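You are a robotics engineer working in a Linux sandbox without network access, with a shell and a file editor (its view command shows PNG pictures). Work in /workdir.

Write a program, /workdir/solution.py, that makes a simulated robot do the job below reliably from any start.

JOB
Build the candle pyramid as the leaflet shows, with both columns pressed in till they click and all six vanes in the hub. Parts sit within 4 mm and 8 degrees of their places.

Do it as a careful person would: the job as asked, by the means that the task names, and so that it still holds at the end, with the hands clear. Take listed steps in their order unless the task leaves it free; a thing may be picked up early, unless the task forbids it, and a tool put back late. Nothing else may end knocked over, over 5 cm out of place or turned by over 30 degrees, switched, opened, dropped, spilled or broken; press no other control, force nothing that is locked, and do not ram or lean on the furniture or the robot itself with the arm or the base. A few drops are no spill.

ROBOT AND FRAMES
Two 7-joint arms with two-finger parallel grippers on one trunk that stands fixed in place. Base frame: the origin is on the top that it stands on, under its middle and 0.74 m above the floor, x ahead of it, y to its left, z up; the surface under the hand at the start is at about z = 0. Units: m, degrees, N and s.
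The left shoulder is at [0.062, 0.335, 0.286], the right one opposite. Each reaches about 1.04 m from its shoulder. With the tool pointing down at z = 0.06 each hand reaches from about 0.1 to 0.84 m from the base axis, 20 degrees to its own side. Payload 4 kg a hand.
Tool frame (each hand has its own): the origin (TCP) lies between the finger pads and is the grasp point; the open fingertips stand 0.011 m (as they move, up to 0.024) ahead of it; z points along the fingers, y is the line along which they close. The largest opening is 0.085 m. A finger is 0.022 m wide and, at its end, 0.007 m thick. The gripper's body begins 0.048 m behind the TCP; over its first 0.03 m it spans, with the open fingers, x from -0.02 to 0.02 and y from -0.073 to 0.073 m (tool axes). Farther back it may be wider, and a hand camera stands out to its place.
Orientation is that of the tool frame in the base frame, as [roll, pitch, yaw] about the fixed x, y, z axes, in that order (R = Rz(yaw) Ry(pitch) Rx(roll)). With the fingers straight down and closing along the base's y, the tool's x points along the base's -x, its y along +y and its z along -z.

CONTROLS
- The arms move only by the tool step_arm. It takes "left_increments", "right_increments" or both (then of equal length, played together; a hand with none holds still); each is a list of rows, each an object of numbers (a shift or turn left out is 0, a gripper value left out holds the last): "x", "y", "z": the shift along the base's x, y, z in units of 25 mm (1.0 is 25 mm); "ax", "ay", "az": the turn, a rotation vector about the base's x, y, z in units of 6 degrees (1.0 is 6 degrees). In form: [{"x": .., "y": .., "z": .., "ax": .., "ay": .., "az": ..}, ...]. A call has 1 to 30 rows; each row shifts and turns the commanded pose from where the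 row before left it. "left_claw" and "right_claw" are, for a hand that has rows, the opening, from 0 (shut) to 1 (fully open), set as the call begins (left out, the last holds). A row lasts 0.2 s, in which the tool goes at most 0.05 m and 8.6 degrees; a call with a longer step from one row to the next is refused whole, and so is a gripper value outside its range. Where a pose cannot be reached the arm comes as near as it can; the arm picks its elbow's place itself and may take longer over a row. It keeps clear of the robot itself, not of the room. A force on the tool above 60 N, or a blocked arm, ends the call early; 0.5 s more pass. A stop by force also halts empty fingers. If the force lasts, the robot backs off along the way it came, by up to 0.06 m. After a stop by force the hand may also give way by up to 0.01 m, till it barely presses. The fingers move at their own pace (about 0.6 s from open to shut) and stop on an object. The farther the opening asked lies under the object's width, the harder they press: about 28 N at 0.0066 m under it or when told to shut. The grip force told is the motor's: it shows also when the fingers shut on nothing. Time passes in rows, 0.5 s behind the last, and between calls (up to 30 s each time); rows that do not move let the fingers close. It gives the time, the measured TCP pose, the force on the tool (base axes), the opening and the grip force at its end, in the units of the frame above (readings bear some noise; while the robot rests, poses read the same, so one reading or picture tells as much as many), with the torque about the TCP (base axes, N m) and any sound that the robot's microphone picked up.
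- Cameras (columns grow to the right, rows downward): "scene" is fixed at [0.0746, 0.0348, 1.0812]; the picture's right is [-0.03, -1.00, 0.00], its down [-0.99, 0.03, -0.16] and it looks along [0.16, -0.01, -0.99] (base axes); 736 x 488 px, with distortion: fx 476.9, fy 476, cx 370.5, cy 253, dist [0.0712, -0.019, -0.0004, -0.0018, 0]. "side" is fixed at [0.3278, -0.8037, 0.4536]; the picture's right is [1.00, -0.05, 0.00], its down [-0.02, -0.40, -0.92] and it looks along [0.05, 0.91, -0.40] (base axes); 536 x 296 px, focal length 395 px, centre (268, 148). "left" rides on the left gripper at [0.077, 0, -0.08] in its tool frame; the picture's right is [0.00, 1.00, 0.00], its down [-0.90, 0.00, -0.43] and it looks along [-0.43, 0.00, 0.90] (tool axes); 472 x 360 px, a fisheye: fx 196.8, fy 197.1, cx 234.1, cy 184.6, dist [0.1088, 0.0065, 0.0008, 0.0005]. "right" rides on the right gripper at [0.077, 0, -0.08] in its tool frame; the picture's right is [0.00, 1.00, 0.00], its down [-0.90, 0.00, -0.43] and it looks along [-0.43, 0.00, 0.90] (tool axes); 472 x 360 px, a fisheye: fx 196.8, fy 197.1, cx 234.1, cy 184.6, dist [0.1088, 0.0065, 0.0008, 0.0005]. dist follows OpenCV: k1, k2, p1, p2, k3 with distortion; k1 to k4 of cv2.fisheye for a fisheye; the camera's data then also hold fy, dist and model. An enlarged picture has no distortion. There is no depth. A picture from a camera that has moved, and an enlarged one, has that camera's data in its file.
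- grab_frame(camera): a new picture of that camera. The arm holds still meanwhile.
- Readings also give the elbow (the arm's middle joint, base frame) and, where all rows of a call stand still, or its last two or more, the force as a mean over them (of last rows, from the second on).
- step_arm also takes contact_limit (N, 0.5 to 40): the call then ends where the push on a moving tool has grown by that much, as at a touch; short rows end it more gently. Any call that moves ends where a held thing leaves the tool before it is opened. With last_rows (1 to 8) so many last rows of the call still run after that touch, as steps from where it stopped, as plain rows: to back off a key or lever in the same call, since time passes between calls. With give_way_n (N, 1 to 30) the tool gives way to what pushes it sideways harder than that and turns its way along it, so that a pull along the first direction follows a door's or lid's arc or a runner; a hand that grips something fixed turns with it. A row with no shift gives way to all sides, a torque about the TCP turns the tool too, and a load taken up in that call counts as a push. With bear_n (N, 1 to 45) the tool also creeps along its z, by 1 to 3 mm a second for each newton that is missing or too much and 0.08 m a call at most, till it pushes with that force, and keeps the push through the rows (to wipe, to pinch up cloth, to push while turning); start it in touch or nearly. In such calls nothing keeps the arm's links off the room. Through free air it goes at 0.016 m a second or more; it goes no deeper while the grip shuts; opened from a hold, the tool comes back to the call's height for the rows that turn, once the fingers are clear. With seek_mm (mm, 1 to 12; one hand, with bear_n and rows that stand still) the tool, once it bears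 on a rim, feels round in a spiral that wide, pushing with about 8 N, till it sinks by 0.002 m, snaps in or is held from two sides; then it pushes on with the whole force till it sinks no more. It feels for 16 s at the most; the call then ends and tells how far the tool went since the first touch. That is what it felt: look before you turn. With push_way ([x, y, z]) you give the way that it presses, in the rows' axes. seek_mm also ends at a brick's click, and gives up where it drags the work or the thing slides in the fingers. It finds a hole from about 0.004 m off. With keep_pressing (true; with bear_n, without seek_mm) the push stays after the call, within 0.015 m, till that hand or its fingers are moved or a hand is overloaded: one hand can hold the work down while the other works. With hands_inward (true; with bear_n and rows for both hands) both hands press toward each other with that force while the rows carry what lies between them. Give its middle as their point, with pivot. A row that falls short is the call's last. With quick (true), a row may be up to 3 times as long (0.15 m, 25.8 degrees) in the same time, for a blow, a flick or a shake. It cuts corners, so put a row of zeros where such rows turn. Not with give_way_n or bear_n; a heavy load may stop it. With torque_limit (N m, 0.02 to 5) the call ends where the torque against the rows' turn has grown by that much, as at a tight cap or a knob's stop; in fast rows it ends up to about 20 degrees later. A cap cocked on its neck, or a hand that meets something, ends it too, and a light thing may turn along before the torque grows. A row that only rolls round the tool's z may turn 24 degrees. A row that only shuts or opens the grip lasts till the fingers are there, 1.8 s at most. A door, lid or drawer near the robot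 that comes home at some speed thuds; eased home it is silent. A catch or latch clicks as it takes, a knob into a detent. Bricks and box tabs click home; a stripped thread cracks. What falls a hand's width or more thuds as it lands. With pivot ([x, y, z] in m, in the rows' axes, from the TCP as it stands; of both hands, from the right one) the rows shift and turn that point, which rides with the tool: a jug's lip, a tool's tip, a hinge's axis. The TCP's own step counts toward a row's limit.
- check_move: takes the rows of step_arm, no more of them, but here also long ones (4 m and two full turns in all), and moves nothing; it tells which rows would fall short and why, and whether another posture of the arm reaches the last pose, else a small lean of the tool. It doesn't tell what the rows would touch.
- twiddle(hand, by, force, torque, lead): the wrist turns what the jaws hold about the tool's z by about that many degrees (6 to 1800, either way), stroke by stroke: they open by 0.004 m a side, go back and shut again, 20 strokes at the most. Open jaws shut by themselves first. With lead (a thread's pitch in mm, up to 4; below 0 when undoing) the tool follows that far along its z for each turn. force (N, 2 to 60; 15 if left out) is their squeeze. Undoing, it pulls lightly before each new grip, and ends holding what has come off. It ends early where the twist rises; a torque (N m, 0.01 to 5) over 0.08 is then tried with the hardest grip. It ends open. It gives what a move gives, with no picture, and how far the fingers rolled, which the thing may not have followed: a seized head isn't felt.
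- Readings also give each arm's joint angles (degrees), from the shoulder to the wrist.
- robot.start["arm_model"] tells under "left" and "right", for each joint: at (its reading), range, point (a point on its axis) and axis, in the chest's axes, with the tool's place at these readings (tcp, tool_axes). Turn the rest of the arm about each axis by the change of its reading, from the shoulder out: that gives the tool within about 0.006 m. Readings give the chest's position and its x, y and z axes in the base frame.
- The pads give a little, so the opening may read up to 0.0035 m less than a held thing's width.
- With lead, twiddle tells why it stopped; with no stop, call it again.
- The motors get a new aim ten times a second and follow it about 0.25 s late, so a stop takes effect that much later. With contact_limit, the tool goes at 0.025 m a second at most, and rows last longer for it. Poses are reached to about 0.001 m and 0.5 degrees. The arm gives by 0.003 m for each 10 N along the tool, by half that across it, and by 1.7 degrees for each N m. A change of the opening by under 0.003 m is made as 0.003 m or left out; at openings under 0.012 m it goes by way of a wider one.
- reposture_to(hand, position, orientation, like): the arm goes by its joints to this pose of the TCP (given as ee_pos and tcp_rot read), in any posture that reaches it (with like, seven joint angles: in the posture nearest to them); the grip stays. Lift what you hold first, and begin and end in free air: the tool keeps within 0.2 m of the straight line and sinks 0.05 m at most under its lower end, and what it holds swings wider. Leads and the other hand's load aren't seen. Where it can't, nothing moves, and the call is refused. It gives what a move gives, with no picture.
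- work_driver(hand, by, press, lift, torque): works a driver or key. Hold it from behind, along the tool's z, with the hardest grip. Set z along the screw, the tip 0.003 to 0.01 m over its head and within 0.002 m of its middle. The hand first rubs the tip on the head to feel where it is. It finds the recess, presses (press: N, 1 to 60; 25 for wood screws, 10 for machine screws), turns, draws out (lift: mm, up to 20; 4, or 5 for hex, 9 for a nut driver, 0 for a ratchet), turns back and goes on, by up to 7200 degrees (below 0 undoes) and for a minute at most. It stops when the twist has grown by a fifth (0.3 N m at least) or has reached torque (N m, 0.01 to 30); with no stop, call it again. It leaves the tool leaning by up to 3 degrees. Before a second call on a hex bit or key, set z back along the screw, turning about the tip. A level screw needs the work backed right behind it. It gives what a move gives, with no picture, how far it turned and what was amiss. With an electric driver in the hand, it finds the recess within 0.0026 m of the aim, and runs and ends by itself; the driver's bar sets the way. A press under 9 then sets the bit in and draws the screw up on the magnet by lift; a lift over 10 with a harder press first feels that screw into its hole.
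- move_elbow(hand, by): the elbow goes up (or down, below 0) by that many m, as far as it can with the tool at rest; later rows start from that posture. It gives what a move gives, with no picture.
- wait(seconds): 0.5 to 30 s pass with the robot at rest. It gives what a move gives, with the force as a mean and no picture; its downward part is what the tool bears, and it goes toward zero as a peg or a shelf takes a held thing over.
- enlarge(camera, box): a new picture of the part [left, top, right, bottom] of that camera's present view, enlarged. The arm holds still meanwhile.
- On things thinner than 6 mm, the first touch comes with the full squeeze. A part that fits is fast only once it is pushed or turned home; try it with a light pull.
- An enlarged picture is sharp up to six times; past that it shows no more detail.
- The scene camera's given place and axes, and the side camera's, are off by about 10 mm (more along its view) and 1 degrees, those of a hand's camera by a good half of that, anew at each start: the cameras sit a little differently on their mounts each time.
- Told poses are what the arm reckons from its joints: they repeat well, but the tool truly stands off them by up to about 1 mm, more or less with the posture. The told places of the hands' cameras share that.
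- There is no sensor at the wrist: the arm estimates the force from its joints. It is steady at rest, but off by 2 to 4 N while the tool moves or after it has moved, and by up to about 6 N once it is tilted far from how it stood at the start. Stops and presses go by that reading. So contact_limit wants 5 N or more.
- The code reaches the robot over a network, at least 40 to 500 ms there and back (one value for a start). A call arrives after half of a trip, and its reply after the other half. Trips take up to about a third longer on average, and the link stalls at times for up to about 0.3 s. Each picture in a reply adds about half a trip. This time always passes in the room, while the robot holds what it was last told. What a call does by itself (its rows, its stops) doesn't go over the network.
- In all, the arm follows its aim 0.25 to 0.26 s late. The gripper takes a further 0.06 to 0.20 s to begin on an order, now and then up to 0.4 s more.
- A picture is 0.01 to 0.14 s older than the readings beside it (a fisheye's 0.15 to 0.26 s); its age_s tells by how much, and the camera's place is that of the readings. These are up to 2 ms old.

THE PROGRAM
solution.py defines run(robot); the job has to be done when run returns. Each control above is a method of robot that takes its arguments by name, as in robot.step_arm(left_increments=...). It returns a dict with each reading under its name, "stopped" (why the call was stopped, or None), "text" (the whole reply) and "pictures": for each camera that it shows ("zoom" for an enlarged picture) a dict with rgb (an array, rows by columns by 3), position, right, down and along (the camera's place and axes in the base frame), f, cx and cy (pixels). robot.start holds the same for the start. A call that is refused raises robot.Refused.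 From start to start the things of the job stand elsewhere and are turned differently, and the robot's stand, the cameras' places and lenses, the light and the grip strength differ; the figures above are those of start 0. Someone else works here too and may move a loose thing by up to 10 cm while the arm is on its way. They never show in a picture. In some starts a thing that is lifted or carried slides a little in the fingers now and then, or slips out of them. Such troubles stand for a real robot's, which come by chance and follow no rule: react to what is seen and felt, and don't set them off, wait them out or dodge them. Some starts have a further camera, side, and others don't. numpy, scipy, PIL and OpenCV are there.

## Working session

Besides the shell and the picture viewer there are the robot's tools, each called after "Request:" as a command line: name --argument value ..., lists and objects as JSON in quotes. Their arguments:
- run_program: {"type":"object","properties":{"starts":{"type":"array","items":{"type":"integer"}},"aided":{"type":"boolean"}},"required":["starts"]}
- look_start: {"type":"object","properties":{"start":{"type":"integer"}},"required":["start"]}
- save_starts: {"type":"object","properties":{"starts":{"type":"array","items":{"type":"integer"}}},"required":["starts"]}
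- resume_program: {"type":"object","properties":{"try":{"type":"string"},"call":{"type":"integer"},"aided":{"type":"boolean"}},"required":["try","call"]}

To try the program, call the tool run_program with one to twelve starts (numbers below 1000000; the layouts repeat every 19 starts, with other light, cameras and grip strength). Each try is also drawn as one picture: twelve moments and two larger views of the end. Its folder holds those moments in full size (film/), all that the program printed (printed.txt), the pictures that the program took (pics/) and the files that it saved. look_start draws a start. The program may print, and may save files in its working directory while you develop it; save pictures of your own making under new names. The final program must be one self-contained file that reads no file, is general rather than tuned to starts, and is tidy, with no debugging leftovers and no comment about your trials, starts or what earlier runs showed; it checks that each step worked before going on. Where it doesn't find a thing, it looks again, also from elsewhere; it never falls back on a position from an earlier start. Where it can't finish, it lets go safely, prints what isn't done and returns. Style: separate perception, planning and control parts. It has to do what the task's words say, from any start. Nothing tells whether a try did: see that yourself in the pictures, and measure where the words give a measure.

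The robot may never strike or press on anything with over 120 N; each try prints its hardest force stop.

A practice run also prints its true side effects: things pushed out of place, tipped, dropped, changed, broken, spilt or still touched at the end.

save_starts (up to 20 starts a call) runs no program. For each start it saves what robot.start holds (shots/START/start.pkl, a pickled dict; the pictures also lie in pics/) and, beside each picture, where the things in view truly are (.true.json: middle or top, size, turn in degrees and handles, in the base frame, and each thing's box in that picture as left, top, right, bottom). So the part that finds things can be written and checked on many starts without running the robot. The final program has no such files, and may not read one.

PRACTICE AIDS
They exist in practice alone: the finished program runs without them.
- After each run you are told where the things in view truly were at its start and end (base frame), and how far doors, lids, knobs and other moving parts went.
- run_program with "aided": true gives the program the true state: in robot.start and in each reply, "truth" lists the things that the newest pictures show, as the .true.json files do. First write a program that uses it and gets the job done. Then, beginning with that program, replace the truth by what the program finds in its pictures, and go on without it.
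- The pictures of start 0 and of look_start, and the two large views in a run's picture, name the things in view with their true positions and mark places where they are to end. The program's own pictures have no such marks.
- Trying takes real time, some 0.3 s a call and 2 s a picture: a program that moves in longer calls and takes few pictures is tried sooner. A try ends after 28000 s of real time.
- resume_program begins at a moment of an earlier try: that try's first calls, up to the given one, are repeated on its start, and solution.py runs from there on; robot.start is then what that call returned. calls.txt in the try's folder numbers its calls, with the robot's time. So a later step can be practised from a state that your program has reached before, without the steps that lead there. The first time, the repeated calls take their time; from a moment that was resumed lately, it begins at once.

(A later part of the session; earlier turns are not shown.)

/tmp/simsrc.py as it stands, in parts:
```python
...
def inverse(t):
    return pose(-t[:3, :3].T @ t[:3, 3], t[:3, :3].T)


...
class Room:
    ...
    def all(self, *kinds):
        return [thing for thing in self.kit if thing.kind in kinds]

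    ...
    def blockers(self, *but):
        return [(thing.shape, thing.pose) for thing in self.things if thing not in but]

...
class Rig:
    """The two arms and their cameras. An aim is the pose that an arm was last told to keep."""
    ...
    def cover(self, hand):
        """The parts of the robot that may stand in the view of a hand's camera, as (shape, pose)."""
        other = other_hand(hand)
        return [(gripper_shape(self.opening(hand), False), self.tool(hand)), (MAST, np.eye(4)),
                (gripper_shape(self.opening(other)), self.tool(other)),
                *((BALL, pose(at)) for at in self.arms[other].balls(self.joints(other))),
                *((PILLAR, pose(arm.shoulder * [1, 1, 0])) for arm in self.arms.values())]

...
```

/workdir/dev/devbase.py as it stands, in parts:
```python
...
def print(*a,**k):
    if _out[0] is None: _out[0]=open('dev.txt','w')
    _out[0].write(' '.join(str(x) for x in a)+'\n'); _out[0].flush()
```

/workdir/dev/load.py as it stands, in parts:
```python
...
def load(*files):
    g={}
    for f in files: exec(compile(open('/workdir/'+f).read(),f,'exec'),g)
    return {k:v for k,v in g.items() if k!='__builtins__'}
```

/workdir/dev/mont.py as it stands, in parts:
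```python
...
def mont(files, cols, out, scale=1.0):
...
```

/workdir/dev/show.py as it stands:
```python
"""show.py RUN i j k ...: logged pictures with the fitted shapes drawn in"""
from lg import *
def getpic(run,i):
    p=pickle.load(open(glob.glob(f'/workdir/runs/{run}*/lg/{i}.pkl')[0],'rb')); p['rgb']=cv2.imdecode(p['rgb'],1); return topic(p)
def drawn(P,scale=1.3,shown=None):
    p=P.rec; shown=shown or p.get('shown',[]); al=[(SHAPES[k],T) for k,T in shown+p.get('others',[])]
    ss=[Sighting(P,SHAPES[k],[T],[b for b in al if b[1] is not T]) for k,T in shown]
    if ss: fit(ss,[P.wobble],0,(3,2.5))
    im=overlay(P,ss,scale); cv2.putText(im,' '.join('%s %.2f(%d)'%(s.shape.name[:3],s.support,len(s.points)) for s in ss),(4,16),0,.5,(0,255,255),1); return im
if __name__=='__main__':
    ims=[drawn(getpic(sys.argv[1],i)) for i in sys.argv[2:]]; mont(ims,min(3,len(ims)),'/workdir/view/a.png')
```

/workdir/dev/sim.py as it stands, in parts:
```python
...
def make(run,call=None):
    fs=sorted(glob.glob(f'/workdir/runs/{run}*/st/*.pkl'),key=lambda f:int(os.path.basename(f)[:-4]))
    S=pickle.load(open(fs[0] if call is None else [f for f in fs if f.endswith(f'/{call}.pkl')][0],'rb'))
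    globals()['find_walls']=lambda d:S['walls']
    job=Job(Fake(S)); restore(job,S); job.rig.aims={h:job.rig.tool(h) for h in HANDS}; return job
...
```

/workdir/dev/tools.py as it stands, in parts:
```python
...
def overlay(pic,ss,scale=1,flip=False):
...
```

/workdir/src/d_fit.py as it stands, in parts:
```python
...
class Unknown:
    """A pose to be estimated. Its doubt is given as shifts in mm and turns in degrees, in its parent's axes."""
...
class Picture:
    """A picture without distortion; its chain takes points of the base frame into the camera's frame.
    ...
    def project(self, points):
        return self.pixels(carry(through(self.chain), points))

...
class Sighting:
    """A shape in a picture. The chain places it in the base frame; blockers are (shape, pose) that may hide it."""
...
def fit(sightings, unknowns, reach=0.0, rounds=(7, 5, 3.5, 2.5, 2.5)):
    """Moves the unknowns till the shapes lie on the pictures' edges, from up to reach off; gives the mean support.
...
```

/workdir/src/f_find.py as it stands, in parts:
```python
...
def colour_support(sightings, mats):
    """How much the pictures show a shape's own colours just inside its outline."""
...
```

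```bash
cd /workdir/dev && cat > ins3.py <<'EOF'
from sim import *
exec(open("/workdir/dev/tools.py").read())
def pic(run,i):
    p=pickle.load(open(glob.glob(f'/workdir/runs/{run}*/lg/{i}.pkl')[0],'rb')); p['rgb']=cv2.imdecode(p['rgb'],1)
    class R:
        arms=job.rig.arms; tool=lambda s,h:p['T'][h]; joints=lambda s,h:p['q'][h]; opening=lambda s,h:p['opening'][h]
    P=Picture(p,[Unknown(np.eye(4),.25,.04),p['lens'],inverse(p['T'][p['hand']])],p['hand'],Rig.cover(R(),p['hand'])); P.rec=p; return P
import builtins
ims=[]
for run,call,first in (('023_start53',881,231),('023_start50',989,260)):
  job=make(run,call); pics=[pic(run,i) for i in range(first,first+4)]
  for t in job.room.all('tree'):
    place=Unknown(t.pose,2,(3,3,4)); S=[Sighting(P,t.shape,[place],job.room.blockers(t)) for P in pics]
    f=fit(S,[place],0.003); builtins.print(run,'fit %.2f colour %.2f'%(f,colour_support(S,job.scout.mats)),[(len(s.points),round(s.support,2)) for s in S])
    for P,s in zip(pics,S):
        P.rgb=P.rec['rgb']; im=overlay(P,[s],2.0); u=(P.project(t.middle)*2.0).astype(int); ims.append(cv2.getRectSubPix(im,(240,240),(float(u[0]),float(u[1]))))
mont(ims,4,'/workdir/view/a.png')
EOF
python3 ins3.py; sed -n 1,252p ../src/d_fit.py
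```

```text
023_start53 fit 0.67 colour 0.23 [(24, 0.76), (45, 0.79), (63, 0.54), (55, 0.7)]
023_start53 fit 0.59 colour 0.23 [(32, 0.35), (73, 0.7), (35, 0.61), (61, 0.57)]
023_start50 fit 0.60 colour 0.30 [(30, 0.43), (49, 0.81), (62, 0.52), (41, 0.59)]
023_start50 fit 0.70 colour 0.26 [(0, 0.0), (70, 0.83), (29, 0.68), (60, 0.56)]


# ======================================================================================================================
# Perception 1: fitting shapes to the edges in pictures
# ======================================================================================================================

GLARE, SEEN = 0.8, 0.38


class Unknown:
    """A pose to be estimated. Its doubt is given as shifts in mm and turns in degrees, in its parent's axes."""

    def __init__(self, value, shift, twist):
        self.value, self.prior = value.copy(), value.copy()
        doubt = np.concatenate([np.broadcast_to(shift, 3) * MM, np.radians(np.broadcast_to(twist, 3))])
        self.weight = np.kron(np.eye(2), value[:3, :3]) / doubt[:, None]
        self.spread = np.linalg.inv(self.weight.T @ self.weight)

    def keep(self):
        """Makes what the last fit found the prior of the next one, with a little doubt added."""
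        doubt = np.repeat([0.15 * MM, math.radians(0.03)], 3)
        self.prior, self.weight = self.value, np.linalg.cholesky(np.linalg.inv(self.spread + np.diag(doubt ** 2))).T


def through(chain):
    """The product of a chain of poses and unknowns."""
    out = np.eye(4)
    for link in chain:
        out = out @ (link.value if isinstance(link, Unknown) else link)
    return out


class Picture:
    """A picture without distortion; its chain takes points of the base frame into the camera's frame.

    The chain's first link is the camera's wobble. The cover is the robot's own parts, as (shape, pose).
    """

    GRAIN = 100

    def __init__(self, data, chain, hand, cover=()):
        self.chain, self.hand, self.cover = chain, hand, list(cover)
        self.focal, self.centre = data["f"], np.array([data["cx"], data["cy"]])
        self.size = np.array(data["rgb"].shape[1::-1])
        self.smooth = cv2.GaussianBlur(data["rgb"].astype(np.int16) * self.GRAIN, (0, 0), 0.9)

    @property
    def wobble(self):
        return self.chain[0]

    @property
    def camera(self):
        return inverse(through(self.chain))

    def pixels(self, seen):
        """Where points of the camera's frame lie in the picture."""
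        return self.focal * seen[..., :2] / np.maximum(seen[..., 2:], 1e-3) + self.centre

    def project(self, points):
        return self.pixels(carry(through(self.chain), points))

    def shows(self, pixels, border=3):
        return ((pixels > border) & (pixels < self.size - 1 - border)).all(-1)

    def sample(self, pixels, image=None):
        grid = pixels.astype(np.float32)
        return cv2.remap(self.smooth if image is None else image, grid[..., 0], grid[..., 1], cv2.INTER_LINEAR,
                         borderMode=cv2.BORDER_REPLICATE) / np.float32(self.GRAIN)

    def flow(self):
        """Each pixel's edge as its doubled angle's cosine and sine, faded where it is weak, and its brightening."""
        image = cv2.GaussianBlur(self.smooth / np.float32(self.GRAIN), (0, 0), 0.9)
        gx, gy = (cv2.Sobel(image, cv2.CV_32F, *d) / 8 for d in ((1, 0), (0, 1)))
        xx, yy, xy = (gx * gx).sum(2), (gy * gy).sum(2), (gx * gy).sum(2)
        fade = 1 / (xx + yy + 6 * np.median(xx + yy) + 6)
        root = np.sqrt(fade / 3)
        flow = np.dstack([(xx - yy) * fade, 2 * xy * fade, gx.sum(2) * root, gy.sum(2) * root])
        return (flow * self.GRAIN).round().astype(np.int8)

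    def covered(self):
        """A mask of what the robot's own parts hide."""
        mask = np.zeros(self.size[::-1], np.uint8)
        for shape, where in self.cover:
            for solid in shape.solids:
                seen = carry(through(self.chain) @ where, solid.corners)
                if (seen[:, 2] > 0.01).sum() > 2:
                    cv2.fillConvexPoly(mask, cv2.convexHull(self.pixels(seen[seen[:, 2] > 0.01]).astype(np.int32)), 1)
        return cv2.dilate(mask, np.ones((9, 9), np.uint8)) > 0


class Sighting:
    """A shape in a picture. The chain places it in the base frame; blockers are (shape, pose) that may hide it."""

    def __init__(self, picture, shape, chain, blockers=()):
        self.picture, self.shape, self.chain = picture, shape, picture.chain + list(chain)
        eye, middle = picture.camera[:3, 3], carry(through(chain), shape.middle)[None]
        self.blockers = [(other, where) for other, where in [*picture.cover, *blockers] if len(
            near_rays(eye, middle, carry(where, other.middle), other.radius + shape.radius + 0.02))]
        self.offset = np.zeros(2)
        self.points = self.normals = self.targets = np.zeros((0, 3))
        self.support = 0.0

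    def unblocked(self, points):
        """Which points of the base frame no blocker hides."""
        eye, clear = self.picture.camera[:3, 3], np.ones(len(points), bool)
        for other, where in self.blockers:
            back = inverse(where)
            clear[clear] = ~other.hides(carry(back, eye), carry(back, points[clear]), 0.7 * MM)
        return clear

    def trace(self, spacing=4.0):
        """Chooses the edge points that the picture should show."""
        shape, picture, to_camera = self.shape, self.picture, through(self.chain)
        eye = inverse(to_camera)[:3, 3]
        index, kinds = shape.candidates(eye)
        seen = carry(to_camera, shape.points[index])
        pixels = picture.pixels(seen)
        keep = np.flatnonzero(picture.shows(pixels + self.offset) & (seen[:, 2] > 0.02))
        cells = (pixels[keep] // spacing).astype(int) @ [1, 4096] * 64 + shape.owner[index[keep]]
        keep = keep[np.unique(cells, return_index=True)[1]]
        keep = keep[~shape.hides(eye, shape.points[index[keep]], -0.04 * MM)]
        keep = keep[self.unblocked(carry(picture.camera, seen[keep]))]
        self.index, self.kinds, self.pixels = index[keep], kinds[keep], pixels[keep]
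        self.points = shape.points[self.index]
        along, outward = (picture.pixels(carry(to_camera, self.points + 1e-4 * way[self.index])) - self.pixels
                          for way in (shape.tangents, shape.outward))
        normals = unit(along[:, ::-1] * [1, -1])
        self.normals = normals * np.where((normals * outward).sum(1) < 0, -1, 1)[:, None]
        self.depth = np.median(seen[keep, 2]) if len(keep) else 1.0
        return len(keep)

    def agreement(self, shifts):
        """For each shift in pixels, how well the picture's edges lie along the shape's, from 0 to 1."""
        step = max(1, len(self.points) // 160)
        pixels, (nx, ny), kinds = self.pixels[::step], self.normals[::step].T, self.kinds[::step]
        flow = self.picture.sample(pixels[None] + shifts[:, None], self.picture.flow.astype(np.int16))
        along = np.maximum(flow[..., 0] * (nx * nx - ny * ny) + flow[..., 1] * 2 * nx * ny, 0) ** 2
        along *= (kinds != RIM) | (flow[..., 2] * nx + flow[..., 3] * ny > 0)
        weights = np.where(kinds == CREASE, 0.4, 1.0)
        return along @ weights / weights.sum()

    def slide(self, reach):
        """Finds the shift in the picture, of up to reach in metres, at which the edges agree best."""
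        self.offset = np.zeros(2)
        if self.trace() < 12:
            return 0.0
        radius = min(reach * self.picture.focal / self.depth, 150)
        steps = np.arange(-(radius // 2.5), radius // 2.5 + 1) * 2.5
        shifts = np.stack(np.meshgrid(steps, steps), -1).reshape(-1, 2)
        shifts = shifts[norm(shifts) <= radius + 1]
        scores = self.agreement(shifts) * (1 - 0.15 * (norm(shifts) / max(radius, 1)) ** 2)
        self.offset = shifts[scores.argmax()]
        return scores.max()

    def match(self, reach):
        """Looks along each edge point's normal, reach pixels either way, for the picture's edge."""
        if self.trace() < 12:
            self.points, self.support = self.points[:0], 0.0
            return
        steps = np.arange(-reach - 1, reach + 1.01, 0.5)
        starts, tangents = self.pixels + self.offset, self.normals[:, ::-1] * [1, -1]
        lines = starts[:, None] + steps[None, :, None] * self.normals[:, None]
        colours = sum(self.picture.sample(lines + k * tangents[:, None]) for k in (-1.5, 0, 1.5)) / 3
        change = colours[:, 2:] - colours[:, :-2]
        strength = norm(change) * ((self.kinds != RIM)[:, None] | (change.sum(2) > 0))
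        peaks = (strength[:, 1:-1] >= strength[:, :-2]) & (strength[:, 1:-1] > strength[:, 2:])
        merit = peaks * np.sqrt(strength[:, 1:-1]) * np.exp(-0.5 * (steps[2:-2] / (0.7 * reach)) ** 2)
        best, rows = merit.argmax(1) + 1, np.arange(len(starts))
        before, top, after = (strength[rows, best + k] for k in (-1, 0, 1))
        found = steps[best + 1] + 0.25 * (after - before) / np.maximum(2 * top - before - after, 1e-6)
        self.weights = (merit.max(1) > 0) * top ** 4 / (top ** 4 + 7.0 ** 4) * np.where(self.kinds == CREASE, 0.5, 1)
        self.targets = starts + np.clip(found, -reach, reach)[:, None] * self.normals
        self.offset = np.zeros(2)

    def errors(self):
        """How far each edge point is off its match, in pixels, and the derivatives by each unknown of the chain."""
        seen = carry(through(self.chain), self.points)
        errors = ((self.picture.pixels(seen) - self.targets) * self.normals).sum(1)
        flat = (self.normals * seen[:, :2]).sum(1) / seen[:, 2]
        slope = np.column_stack([self.normals, -flat]) * self.picture.focal / seen[:, 2:]
        derivatives = []
        for k, link in enumerate(self.chain):
            if isinstance(link, Unknown):
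                local = slope @ through(self.chain[:k + 1])[:3, :3]
                arms = carry(through(self.chain[k + 1:]), self.points)
                derivatives.append((link, np.hstack([local, np.cross(arms, local)])))
        return errors, derivatives


def fit(sightings, unknowns, reach=0.0, rounds=(7, 5, 3.5, 2.5, 2.5)):
    """Moves the unknowns till the shapes lie on the pictures' edges, from up to reach off; gives the mean support.

    Glare may swell or shrink a whole outline by about GLARE pixels, which says nothing about how far off it is.
    """
    columns = {id(unknown): slice(6 * k, 6 * k + 6) for k, unknown in enumerate(unknowns)}
    if reach:
        for sighting in sightings:
            sighting.slide(reach)
    for pixels in rounds:
        for sighting in sightings:
            sighting.match(pixels)
        for scale in (None, 0.4 * pixels, 0.3 * pixels, 0.3 * pixels):
            normal, pull = np.zeros((6 * len(unknowns),) * 2), np.zeros(6 * len(unknowns))
            for unknown in unknowns:
                at, information = columns[id(unknown)], unknown.weight.T @ unknown.weight
                normal[at, at] += information
                pull[at] += information @ difference(unknown.prior, unknown.value)
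            for sighting in (s for s in sightings if len(s.points)):
                errors, derivatives = sighting.errors()
                if scale is None and pixels != rounds[0]:
                    scale = 0.4 * pixels
                weights = sighting.weights / (1 + (errors / (scale or 1e3)) ** 2) ** 2
                weights = weights * 50 / (len(errors) + 50) / (0.22 * pixels) ** 2
                jacobian = np.zeros((len(errors), len(pull)))
                for unknown, derivative in derivatives:
                    if id(unknown) in columns:
                        jacobian[:, columns[id(unknown)]] += derivative
                outline = weights * (sighting.kinds == OUTLINE)
                swell, firmness = jacobian.T @ outline, outline.sum() + 1 / GLARE ** 2
                normal += jacobian.T @ (weights[:, None] * jacobian) - np.outer(swell, swell) / firmness
                pull += jacobian.T @ (weights * errors) - swell * (outline @ errors) / firmness
            spread = np.linalg.inv(normal)
            step = -spread @ pull
            for unknown in unknowns:
                at = columns[id(unknown)]
                unknown.value, unknown.spread = nudged(unknown.value, step[at]), spread[at, at]
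    for sighting in (s for s in sightings if len(s.points)):
        close = np.abs(sighting.errors()[0]) < 1.2
        worth = np.where(sighting.kinds == CREASE, 0.5, 1)
        sighting.support = float(sighting.weights @ close / worth.sum())
    return support_of(sightings)


def fit_from(guesses, sightings, place):
    """Fits a place from the first of some guesses, and from the others while it fits poorly; these must do clearly better."""
    unknowns, best, values = [place, *(sighting.picture.wobble for sighting in sightings)], -math.inf, None
    for k, guess in enumerate(guesses):
        if best < 0.65:
            for unknown in unknowns:
                unknown.value = guess if unknown is place else unknown.prior
            merit = fit(sightings, unknowns, 0.002) - 0.1 * bool(k)
            if merit > best:
                best, values = merit, [unknown.value for unknown in unknowns]
    for unknown, value in zip(unknowns, values):
        unknown.value = value


def support_of(sightings):
    """The share of the edges in view on which the pictures had an edge at the last fit."""
    counts = np.array([len(s.points) for s in sightings])
    return float(counts @ [s.support for s in sightings] / max(counts.sum(), 1))
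```

View /workdir/view/a.png

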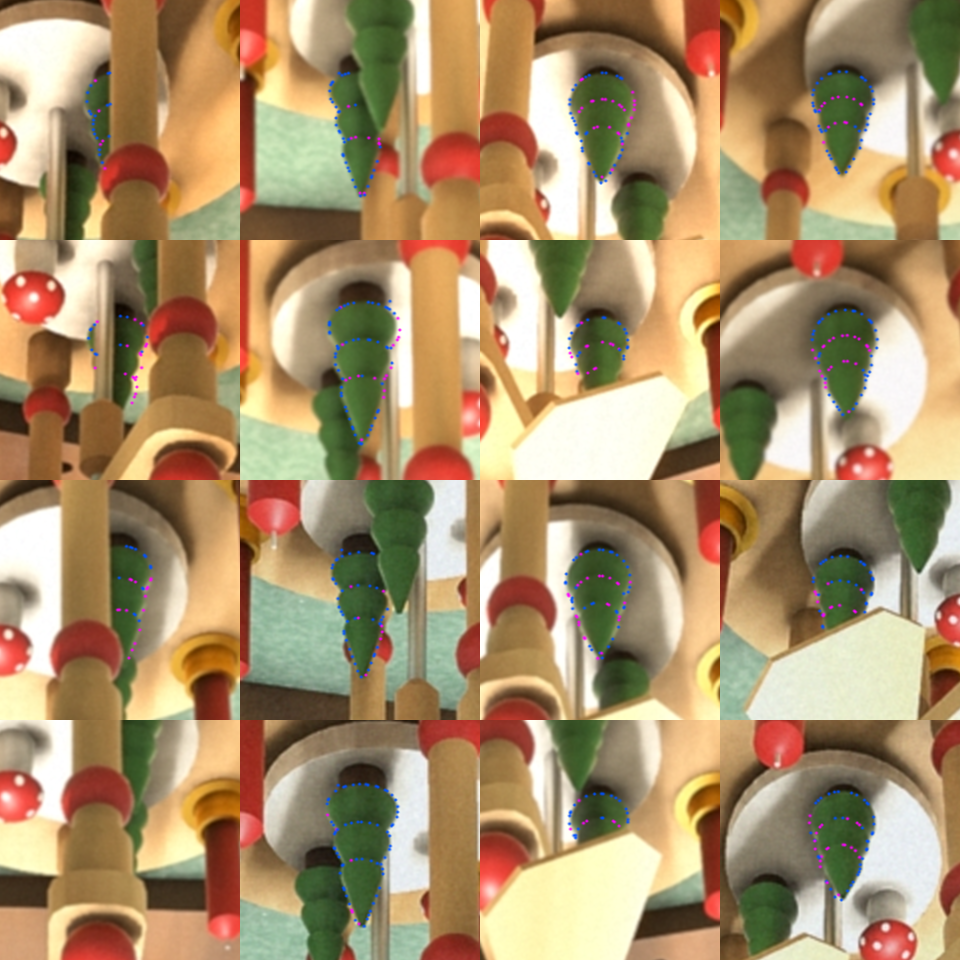

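```bash
cd /workdir/dev && cat > ins3.py <<'EOF'
from sim import *
exec(open("/workdir/dev/tools.py").read())
def pic(run,i):
    p=pickle.load(open(glob.glob(f'/workdir/runs/{run}*/lg/{i}.pkl')[0],'rb')); p['rgb']=cv2.imdecode(p['rgb'],1)
    class R:
        arms=job.rig.arms; tool=lambda s,h:p['T'][h]; joints=lambda s,h:p['q'][h]; opening=lambda s,h:p['opening'][h]
    P=Picture(p,[Unknown(np.eye(4),.25,.04),p['lens'],inverse(p['T'][p['hand']])],p['hand'],Rig.cover(R(),p['hand'])); P.rec=p; return P
import builtins
_cs=colour_shares; L=[]
def colour_shares(rgb,mat):
    r=_cs(rgb,mat); c=rgb*np.array([.85,1,.82])/mat; top=c.max(-1)+.03
    L.append(np.column_stack([(c[:,0]-c[:,1])/top,(c[:,1]-c[:,2])/top,top,r])); return r
for run,call,first in (('023_start53',881,231),('023_start50',989,260),('023_start56',980,265),('019_start48',899,232)):
  job=make(run,call); pics=[pic(run,i) for i in range(first,first+4)]
  for t in job.room.all('tree'):
    place=Unknown(t.pose,2,(3,3,4)); S=[Sighting(P,t.shape,[place],job.room.blockers(t)) for P in pics]; L.clear()
    f=fit(S,[place],0.003); c=colour_support(S,job.scout.mats); A=np.vstack(L); builtins.print(run,'fit %.2f colour %.2f'%(f,c),'warm',np.percentile(A[:,0],[10,50,90]).round(2),'yellow',np.percentile(A[:,1],[10,50,90]).round(2),'top',np.percentile(A[:,2],[10,50,90]).round(2),A[:,3:].mean(0).round(2))
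EOF
python3 ins3.py; cat cf.py; grep -n -B1 -A1 "confirm 0\.[0-6]" ../runs/023*/dev.txt | grep -v "^--" | cut -c1-170 | head -60
```

```text
"""cf.py RUN:PIC ...: confirm pictures refitted and drawn"""
from show import *
import re
def confirm_case(run,i):
    L=open(glob.glob(f'/workdir/runs/{run}*/dev.txt')[0]).read().split('\n')
    n=[k for k,l in enumerate(L) if l.startswith(' confirm') and l.endswith(f'pic {i}')][0]
    plan=[l for l in L[:n] if l.startswith('PLAN')][-1]; w=plan.split(); call=int(w[2][1:]); kind=w[3]
    mid=np.array([float(v) for v in re.search(r'\[(.*?)\]',plan)[1].split()])*1e-3
    d=glob.glob(f'/workdir/runs/{run}*/st')[0]; c=max(c for c in (int(f[:-4]) for f in os.listdir(d)) if c<=call)
    S=pickle.load(open(f'{d}/{c}.pkl','rb')); kinds=[k for k,n in KIT.items() for _ in range(n)]
    things=[Thing(k,p,sc,st) for k,(p,sc,st,_) in zip(kinds,S['kit']) if p is not None and st!=LOST]
    part=min((t for t in things if t.kind==kind),key=lambda t:norm(t.middle-mid))
    return getpic(run,i),part,[(t.shape,t.pose) for t in things if t is not part],S
import os
if __name__=='__main__':
    ims=[]
    for a in sys.argv[1:]:
        run,i=a.split(':'); P,part,bl,S=confirm_case(run,i); P=topic(P.rec,shift=(.2,.2,5)); shape=part.shape
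        place=Unknown(part.pose@pose(shape.middle),(2,2,.7),(1.5,1.5,6)); s=Sighting(P,shape,[place,pose(-shape.middle)],bl)
        sup=fit([s],[place,P.wobble],.01); col=colour_support([s],S['mats'])
        im=overlay(P,[s],1); im=cv2.resize(im,(420,int(420*im.shape[0]/im.shape[1]))); cv2.putText(im,f'{a} {sup:.2f} {col:.2f} n{len(s.points)}',(4,16),0,.5,(0,255,255),1); ims.append(im)
    mont(ims,min(4,len(ims)),'/workdir/view/a.png')
../runs/023_start39/dev.txt-249-PLAN t950 c544 hub [ 117.1 -123.2   11.3] lean 0 left Seat cost 0/80 tilt 0 side -13 cpu 88
../runs/023_start39/dev.txt:250: confirm 0.69 [-0.1 -1.1  0. ] 0.7 pic 146
../runs/023_start39/dev.txt-251- picked t972 c554 opening 55.9
../runs/023_start39/dev.txt-396-PLAN t1445 c792 vane [364.8 418.5  12.2] lean 91 left Spot cost 60/169 tilt 14 side 38 cpu 185
../runs/023_start39/dev.txt:397: confirm 0.52 [0. 0. 0.] 0.0 pic 207
../runs/023_start39/dev.txt-398- LOSE vane loose [364.8 418.5  12.2]
../runs/023_start39/dev.txt-416-PLAN t1661 c850 vane [359.6 418.7  11.7] lean 8 left Seat cost 18/151 tilt 18 side -176 cpu 233
../runs/023_start39/dev.txt:417: confirm 0.32 [0. 0. 0.] 0.0 pic 221
../runs/023_start39/dev.txt-418- LOSE vane loose [359.6 418.7  11.7]
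../runs/023_start50/dev.txt-56-PLAN t289 c147 toadstool [481.7 108.   17.5] lean 0 left Seat cost 0/40 tilt 25 side 107 cpu 38
../runs/023_start50/dev.txt:57: confirm 0.00 [0. 0. 0.] 0.0 pic 52
../runs/023_start50/dev.txt-58- LOSE toadstool loose [481.7 108.   17.5]
../runs/023_start50/dev.txt-63-PLAN t325 c162 tree [174.5  87.   26.6] lean 0 left Seat cost 0/73 tilt 25 side -41 cpu 42
../runs/023_start50/dev.txt:64: confirm 0.57 [0. 0. 0.] 0.0 pic 56
../runs/023_start50/dev.txt-65- LOSE tree loose [174.5  87.   26.6]
../runs/023_start50/dev.txt-104-PLAN t526 c257 toadstool [437.2 152.4   9.1] lean 80 left Seat cost 52/318 tilt 21 side -40 cpu 56
../runs/023_start50/dev.txt:105: confirm 0.65 [ 0.4  1.1 -0.1] 1.8 pic 78
../runs/023_start50/dev.txt-106- picked t542 c266 opening 19.8
../runs/023_start53/dev.txt-95-PLAN t538 c234 toadstool [447.4 153.6   9.2] lean 82 left Spot cost 0/76 tilt 8 side 3 cpu 57
../runs/023_start53/dev.txt:96: confirm 0.54 [0. 0. 0.] 0.0 pic 71
../runs/023_start53/dev.txt-97- LOSE toadstool loose [447.4 153.6   9.2]
../runs/023_start53/dev.txt-109-PLAN t600 c254 toadstool [447.5 153.3   9. ] lean 81 right Seat cost 32/284 tilt 16 side 3 cpu 65
../runs/023_start53/dev.txt:110: confirm 0.64 [-0.8  0.1  0. ] 0.6 pic 79
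../runs/023_start53/dev.txt-111- picked t625 c264 opening 20.5
../runs/023_start53/dev.txt-265-PLAN t1269 c567 hub [ 181.  -121.8   10.6] lean 0 left Seat cost 0/77 tilt 0 side -100 cpu 101
../runs/023_start53/dev.txt:266: confirm 0.61 [0. 0. 0.] 0.0 pic 157
../runs/023_start53/dev.txt-267- LOSE hub loose [ 181.  -121.8   10.6]
../runs/023_start53/dev.txt-272-PLAN t1324 c583 hub [ 181.  -122.    10.9] lean 0 right Seat cost 12/70 tilt 15 side 65 cpu 105
../runs/023_start53/dev.txt:273: confirm 0.69 [-0.3 -0.3  0. ] 0.3 pic 161
../runs/023_start53/dev.txt-274- picked t1344 c591 opening 55.7
../runs/023_start53/dev.txt-319-PLAN t1525 c680 vane [506.6 295.8   7.3] lean 35 left Seat cost 18/172 tilt 2 side 99 cpu 114
../runs/023_start53/dev.txt:320: confirm 0.68 [ 0.1 -0.3  0.1] 2.6 pic 185
../runs/023_start53/dev.txt-321- picked t1551 c690 opening 8.5
../runs/023_start53/dev.txt-340- park left True t1609 c716
../runs/023_start53/dev.txt:341: confirm 0.68 [-0.3  0.2  0. ] 1.1 pic 193
../runs/023_start53/dev.txt-342- picked t1632 c726 opening 8.0
../runs/023_start53/dev.txt-380-PLAN t1872 c813 vane [167.3 -95.6  11.8] lean 86 left Spot cost 10/273 tilt 9 side -101 cpu 176
../runs/023_start53/dev.txt:381: confirm 0.62 [0. 0. 0.] 0.0 pic 214
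../runs/023_start53/dev.txt-382- LOSE vane loose [167.3 -95.6  11.8]
../runs/023_start55/dev.txt-253-PLAN t1252 c548 hub [ 156.3 -175.8   11. ] lean 0 left Seat cost 12/68 tilt 15 side 76 cpu 90
../runs/023_start55/dev.txt:254: confirm 0.69 [ 1.6  0.6 -0.1] 0.6 pic 147
../runs/023_start55/dev.txt-255- picked t1277 c557 opening 55.1
../runs/023_start55/dev.txt-264- park right True t1332 c572
../runs/023_start55/dev.txt:265: confirm 0.65 [0. 0. 0.] 0.0 pic 151
../runs/023_start55/dev.txt-266- LOSE hub loose [198.6 -34.4  11.1]
../runs/023_start55/dev.txt-271-PLAN t1381 c590 hub [198.4 -34.7  11. ] lean 0 right Seat cost 12/87 tilt 15 side 178 cpu 99
../runs/023_start55/dev.txt:272: confirm 0.67 [0.9 0.5 0. ] 0.9 pic 155
../runs/023_start55/dev.txt-273- picked t1408 c600 opening 55.6
../runs/023_start56/dev.txt-302- park left True t1589 c721
../runs/023_start56/dev.txt:303: confirm 0.50 [0. 0. 0.] 0.0 pic 199
../runs/023_start56/dev.txt-304- LOSE hub loose [169.6  49.   10.9]
../runs/023_start56/dev.txt-309- park right True t1625 c732
../runs/023_start56/dev.txt:310: confirm 0.58 [-0.1  0.1  0. ] 0.5 pic 203
../runs/023_start56/dev.txt-311- picked t1641 c740 opening 55.6Traceback (most recent call last):
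  File "/workdir/dev/ins3.py", line 17, in <module>
    f=fit(S,[place],0.003); c=colour_support(S,job.scout.mats); A=np.vstack(L); builtins.print(run,'fit %.2f colour %.2f'%(f,c),'warm',np.percentile(A[:,0],[10,50,90]).round(2),'yellow',np.percentile(A[:,1],[10,50,90]).round(2),'top',np.percentile(A[:,2],[10,50,90]).round(2),A[:,3:].mean(0).round(2))
                                                                  ~~~~~~~~~^^^
    return _nx.concatenate(arrs, 0, dtype=dtype, casting=casting)
           ~~~~~~~~~~~~~~~^^^^^^^^^^^^^^^^^^^^^^^^^^^^^^^^^^^^^^^
ValueError: need at least one array to concatenate
```

```bash
cd /workdir/dev && sed -i 's/^for run,call,first in/import sim; sim.colour_shares=colour_shares\nfor run,call,first in/' ins3.py && python3 ins3.py; python3 cf.py 023_start39:207 023_start39:221 023_start50:56 023_start53:71 023_start53:157 023_start53:214 023_start55:151 023_start56:199
```

```text
023_start53 fit 0.67 colour 0.23 warm [-0.3  -0.2  -0.05] yellow [0.31 0.44 0.5 ] top [0.49 0.61 0.78] [0.65 0.05 0.01 0.01 0.23 0.  ]
023_start53 fit 0.59 colour 0.23 warm [-0.3  -0.21 -0.04] yellow [0.26 0.44 0.51] top [0.48 0.62 0.87] [0.64 0.05 0.01 0.   0.23 0.02]
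023_start50 fit 0.60 colour 0.30 warm [-0.31 -0.23 -0.07] yellow [0.3  0.45 0.51] top [0.46 0.58 0.77] [0.63 0.   0.   0.   0.3  0.01]
023_start50 fit 0.70 colour 0.26 warm [-0.31 -0.23 -0.09] yellow [0.29 0.45 0.51] top [0.47 0.57 0.69] [0.7  0.   0.   0.   0.26 0.03]
023_start56 fit 0.59 colour 0.29 warm [-0.31 -0.23 -0.05] yellow [0.23 0.45 0.51] top [0.43 0.56 0.79] [0.6  0.02 0.01 0.   0.29 0.06]
023_start56 fit 0.78 colour 0.44 warm [-0.36 -0.25 -0.14] yellow [0.3  0.46 0.51] top [0.52 0.69 0.88] [0.56 0.   0.   0.   0.44 0.  ]
019_start48 fit 0.79 colour 0.58 warm [-0.37 -0.29 -0.15] yellow [0.37 0.46 0.51] top [0.56 0.71 0.9 ] [0.37 0.02 0.02 0.   0.58 0.  ]
019_start48 fit 0.74 colour 0.49 warm [-0.39 -0.26 -0.06] yellow [0.35 0.46 0.52] top [0.53 0.7  0.88] [0.41 0.06 0.   0.   0.49 0.  ]
```

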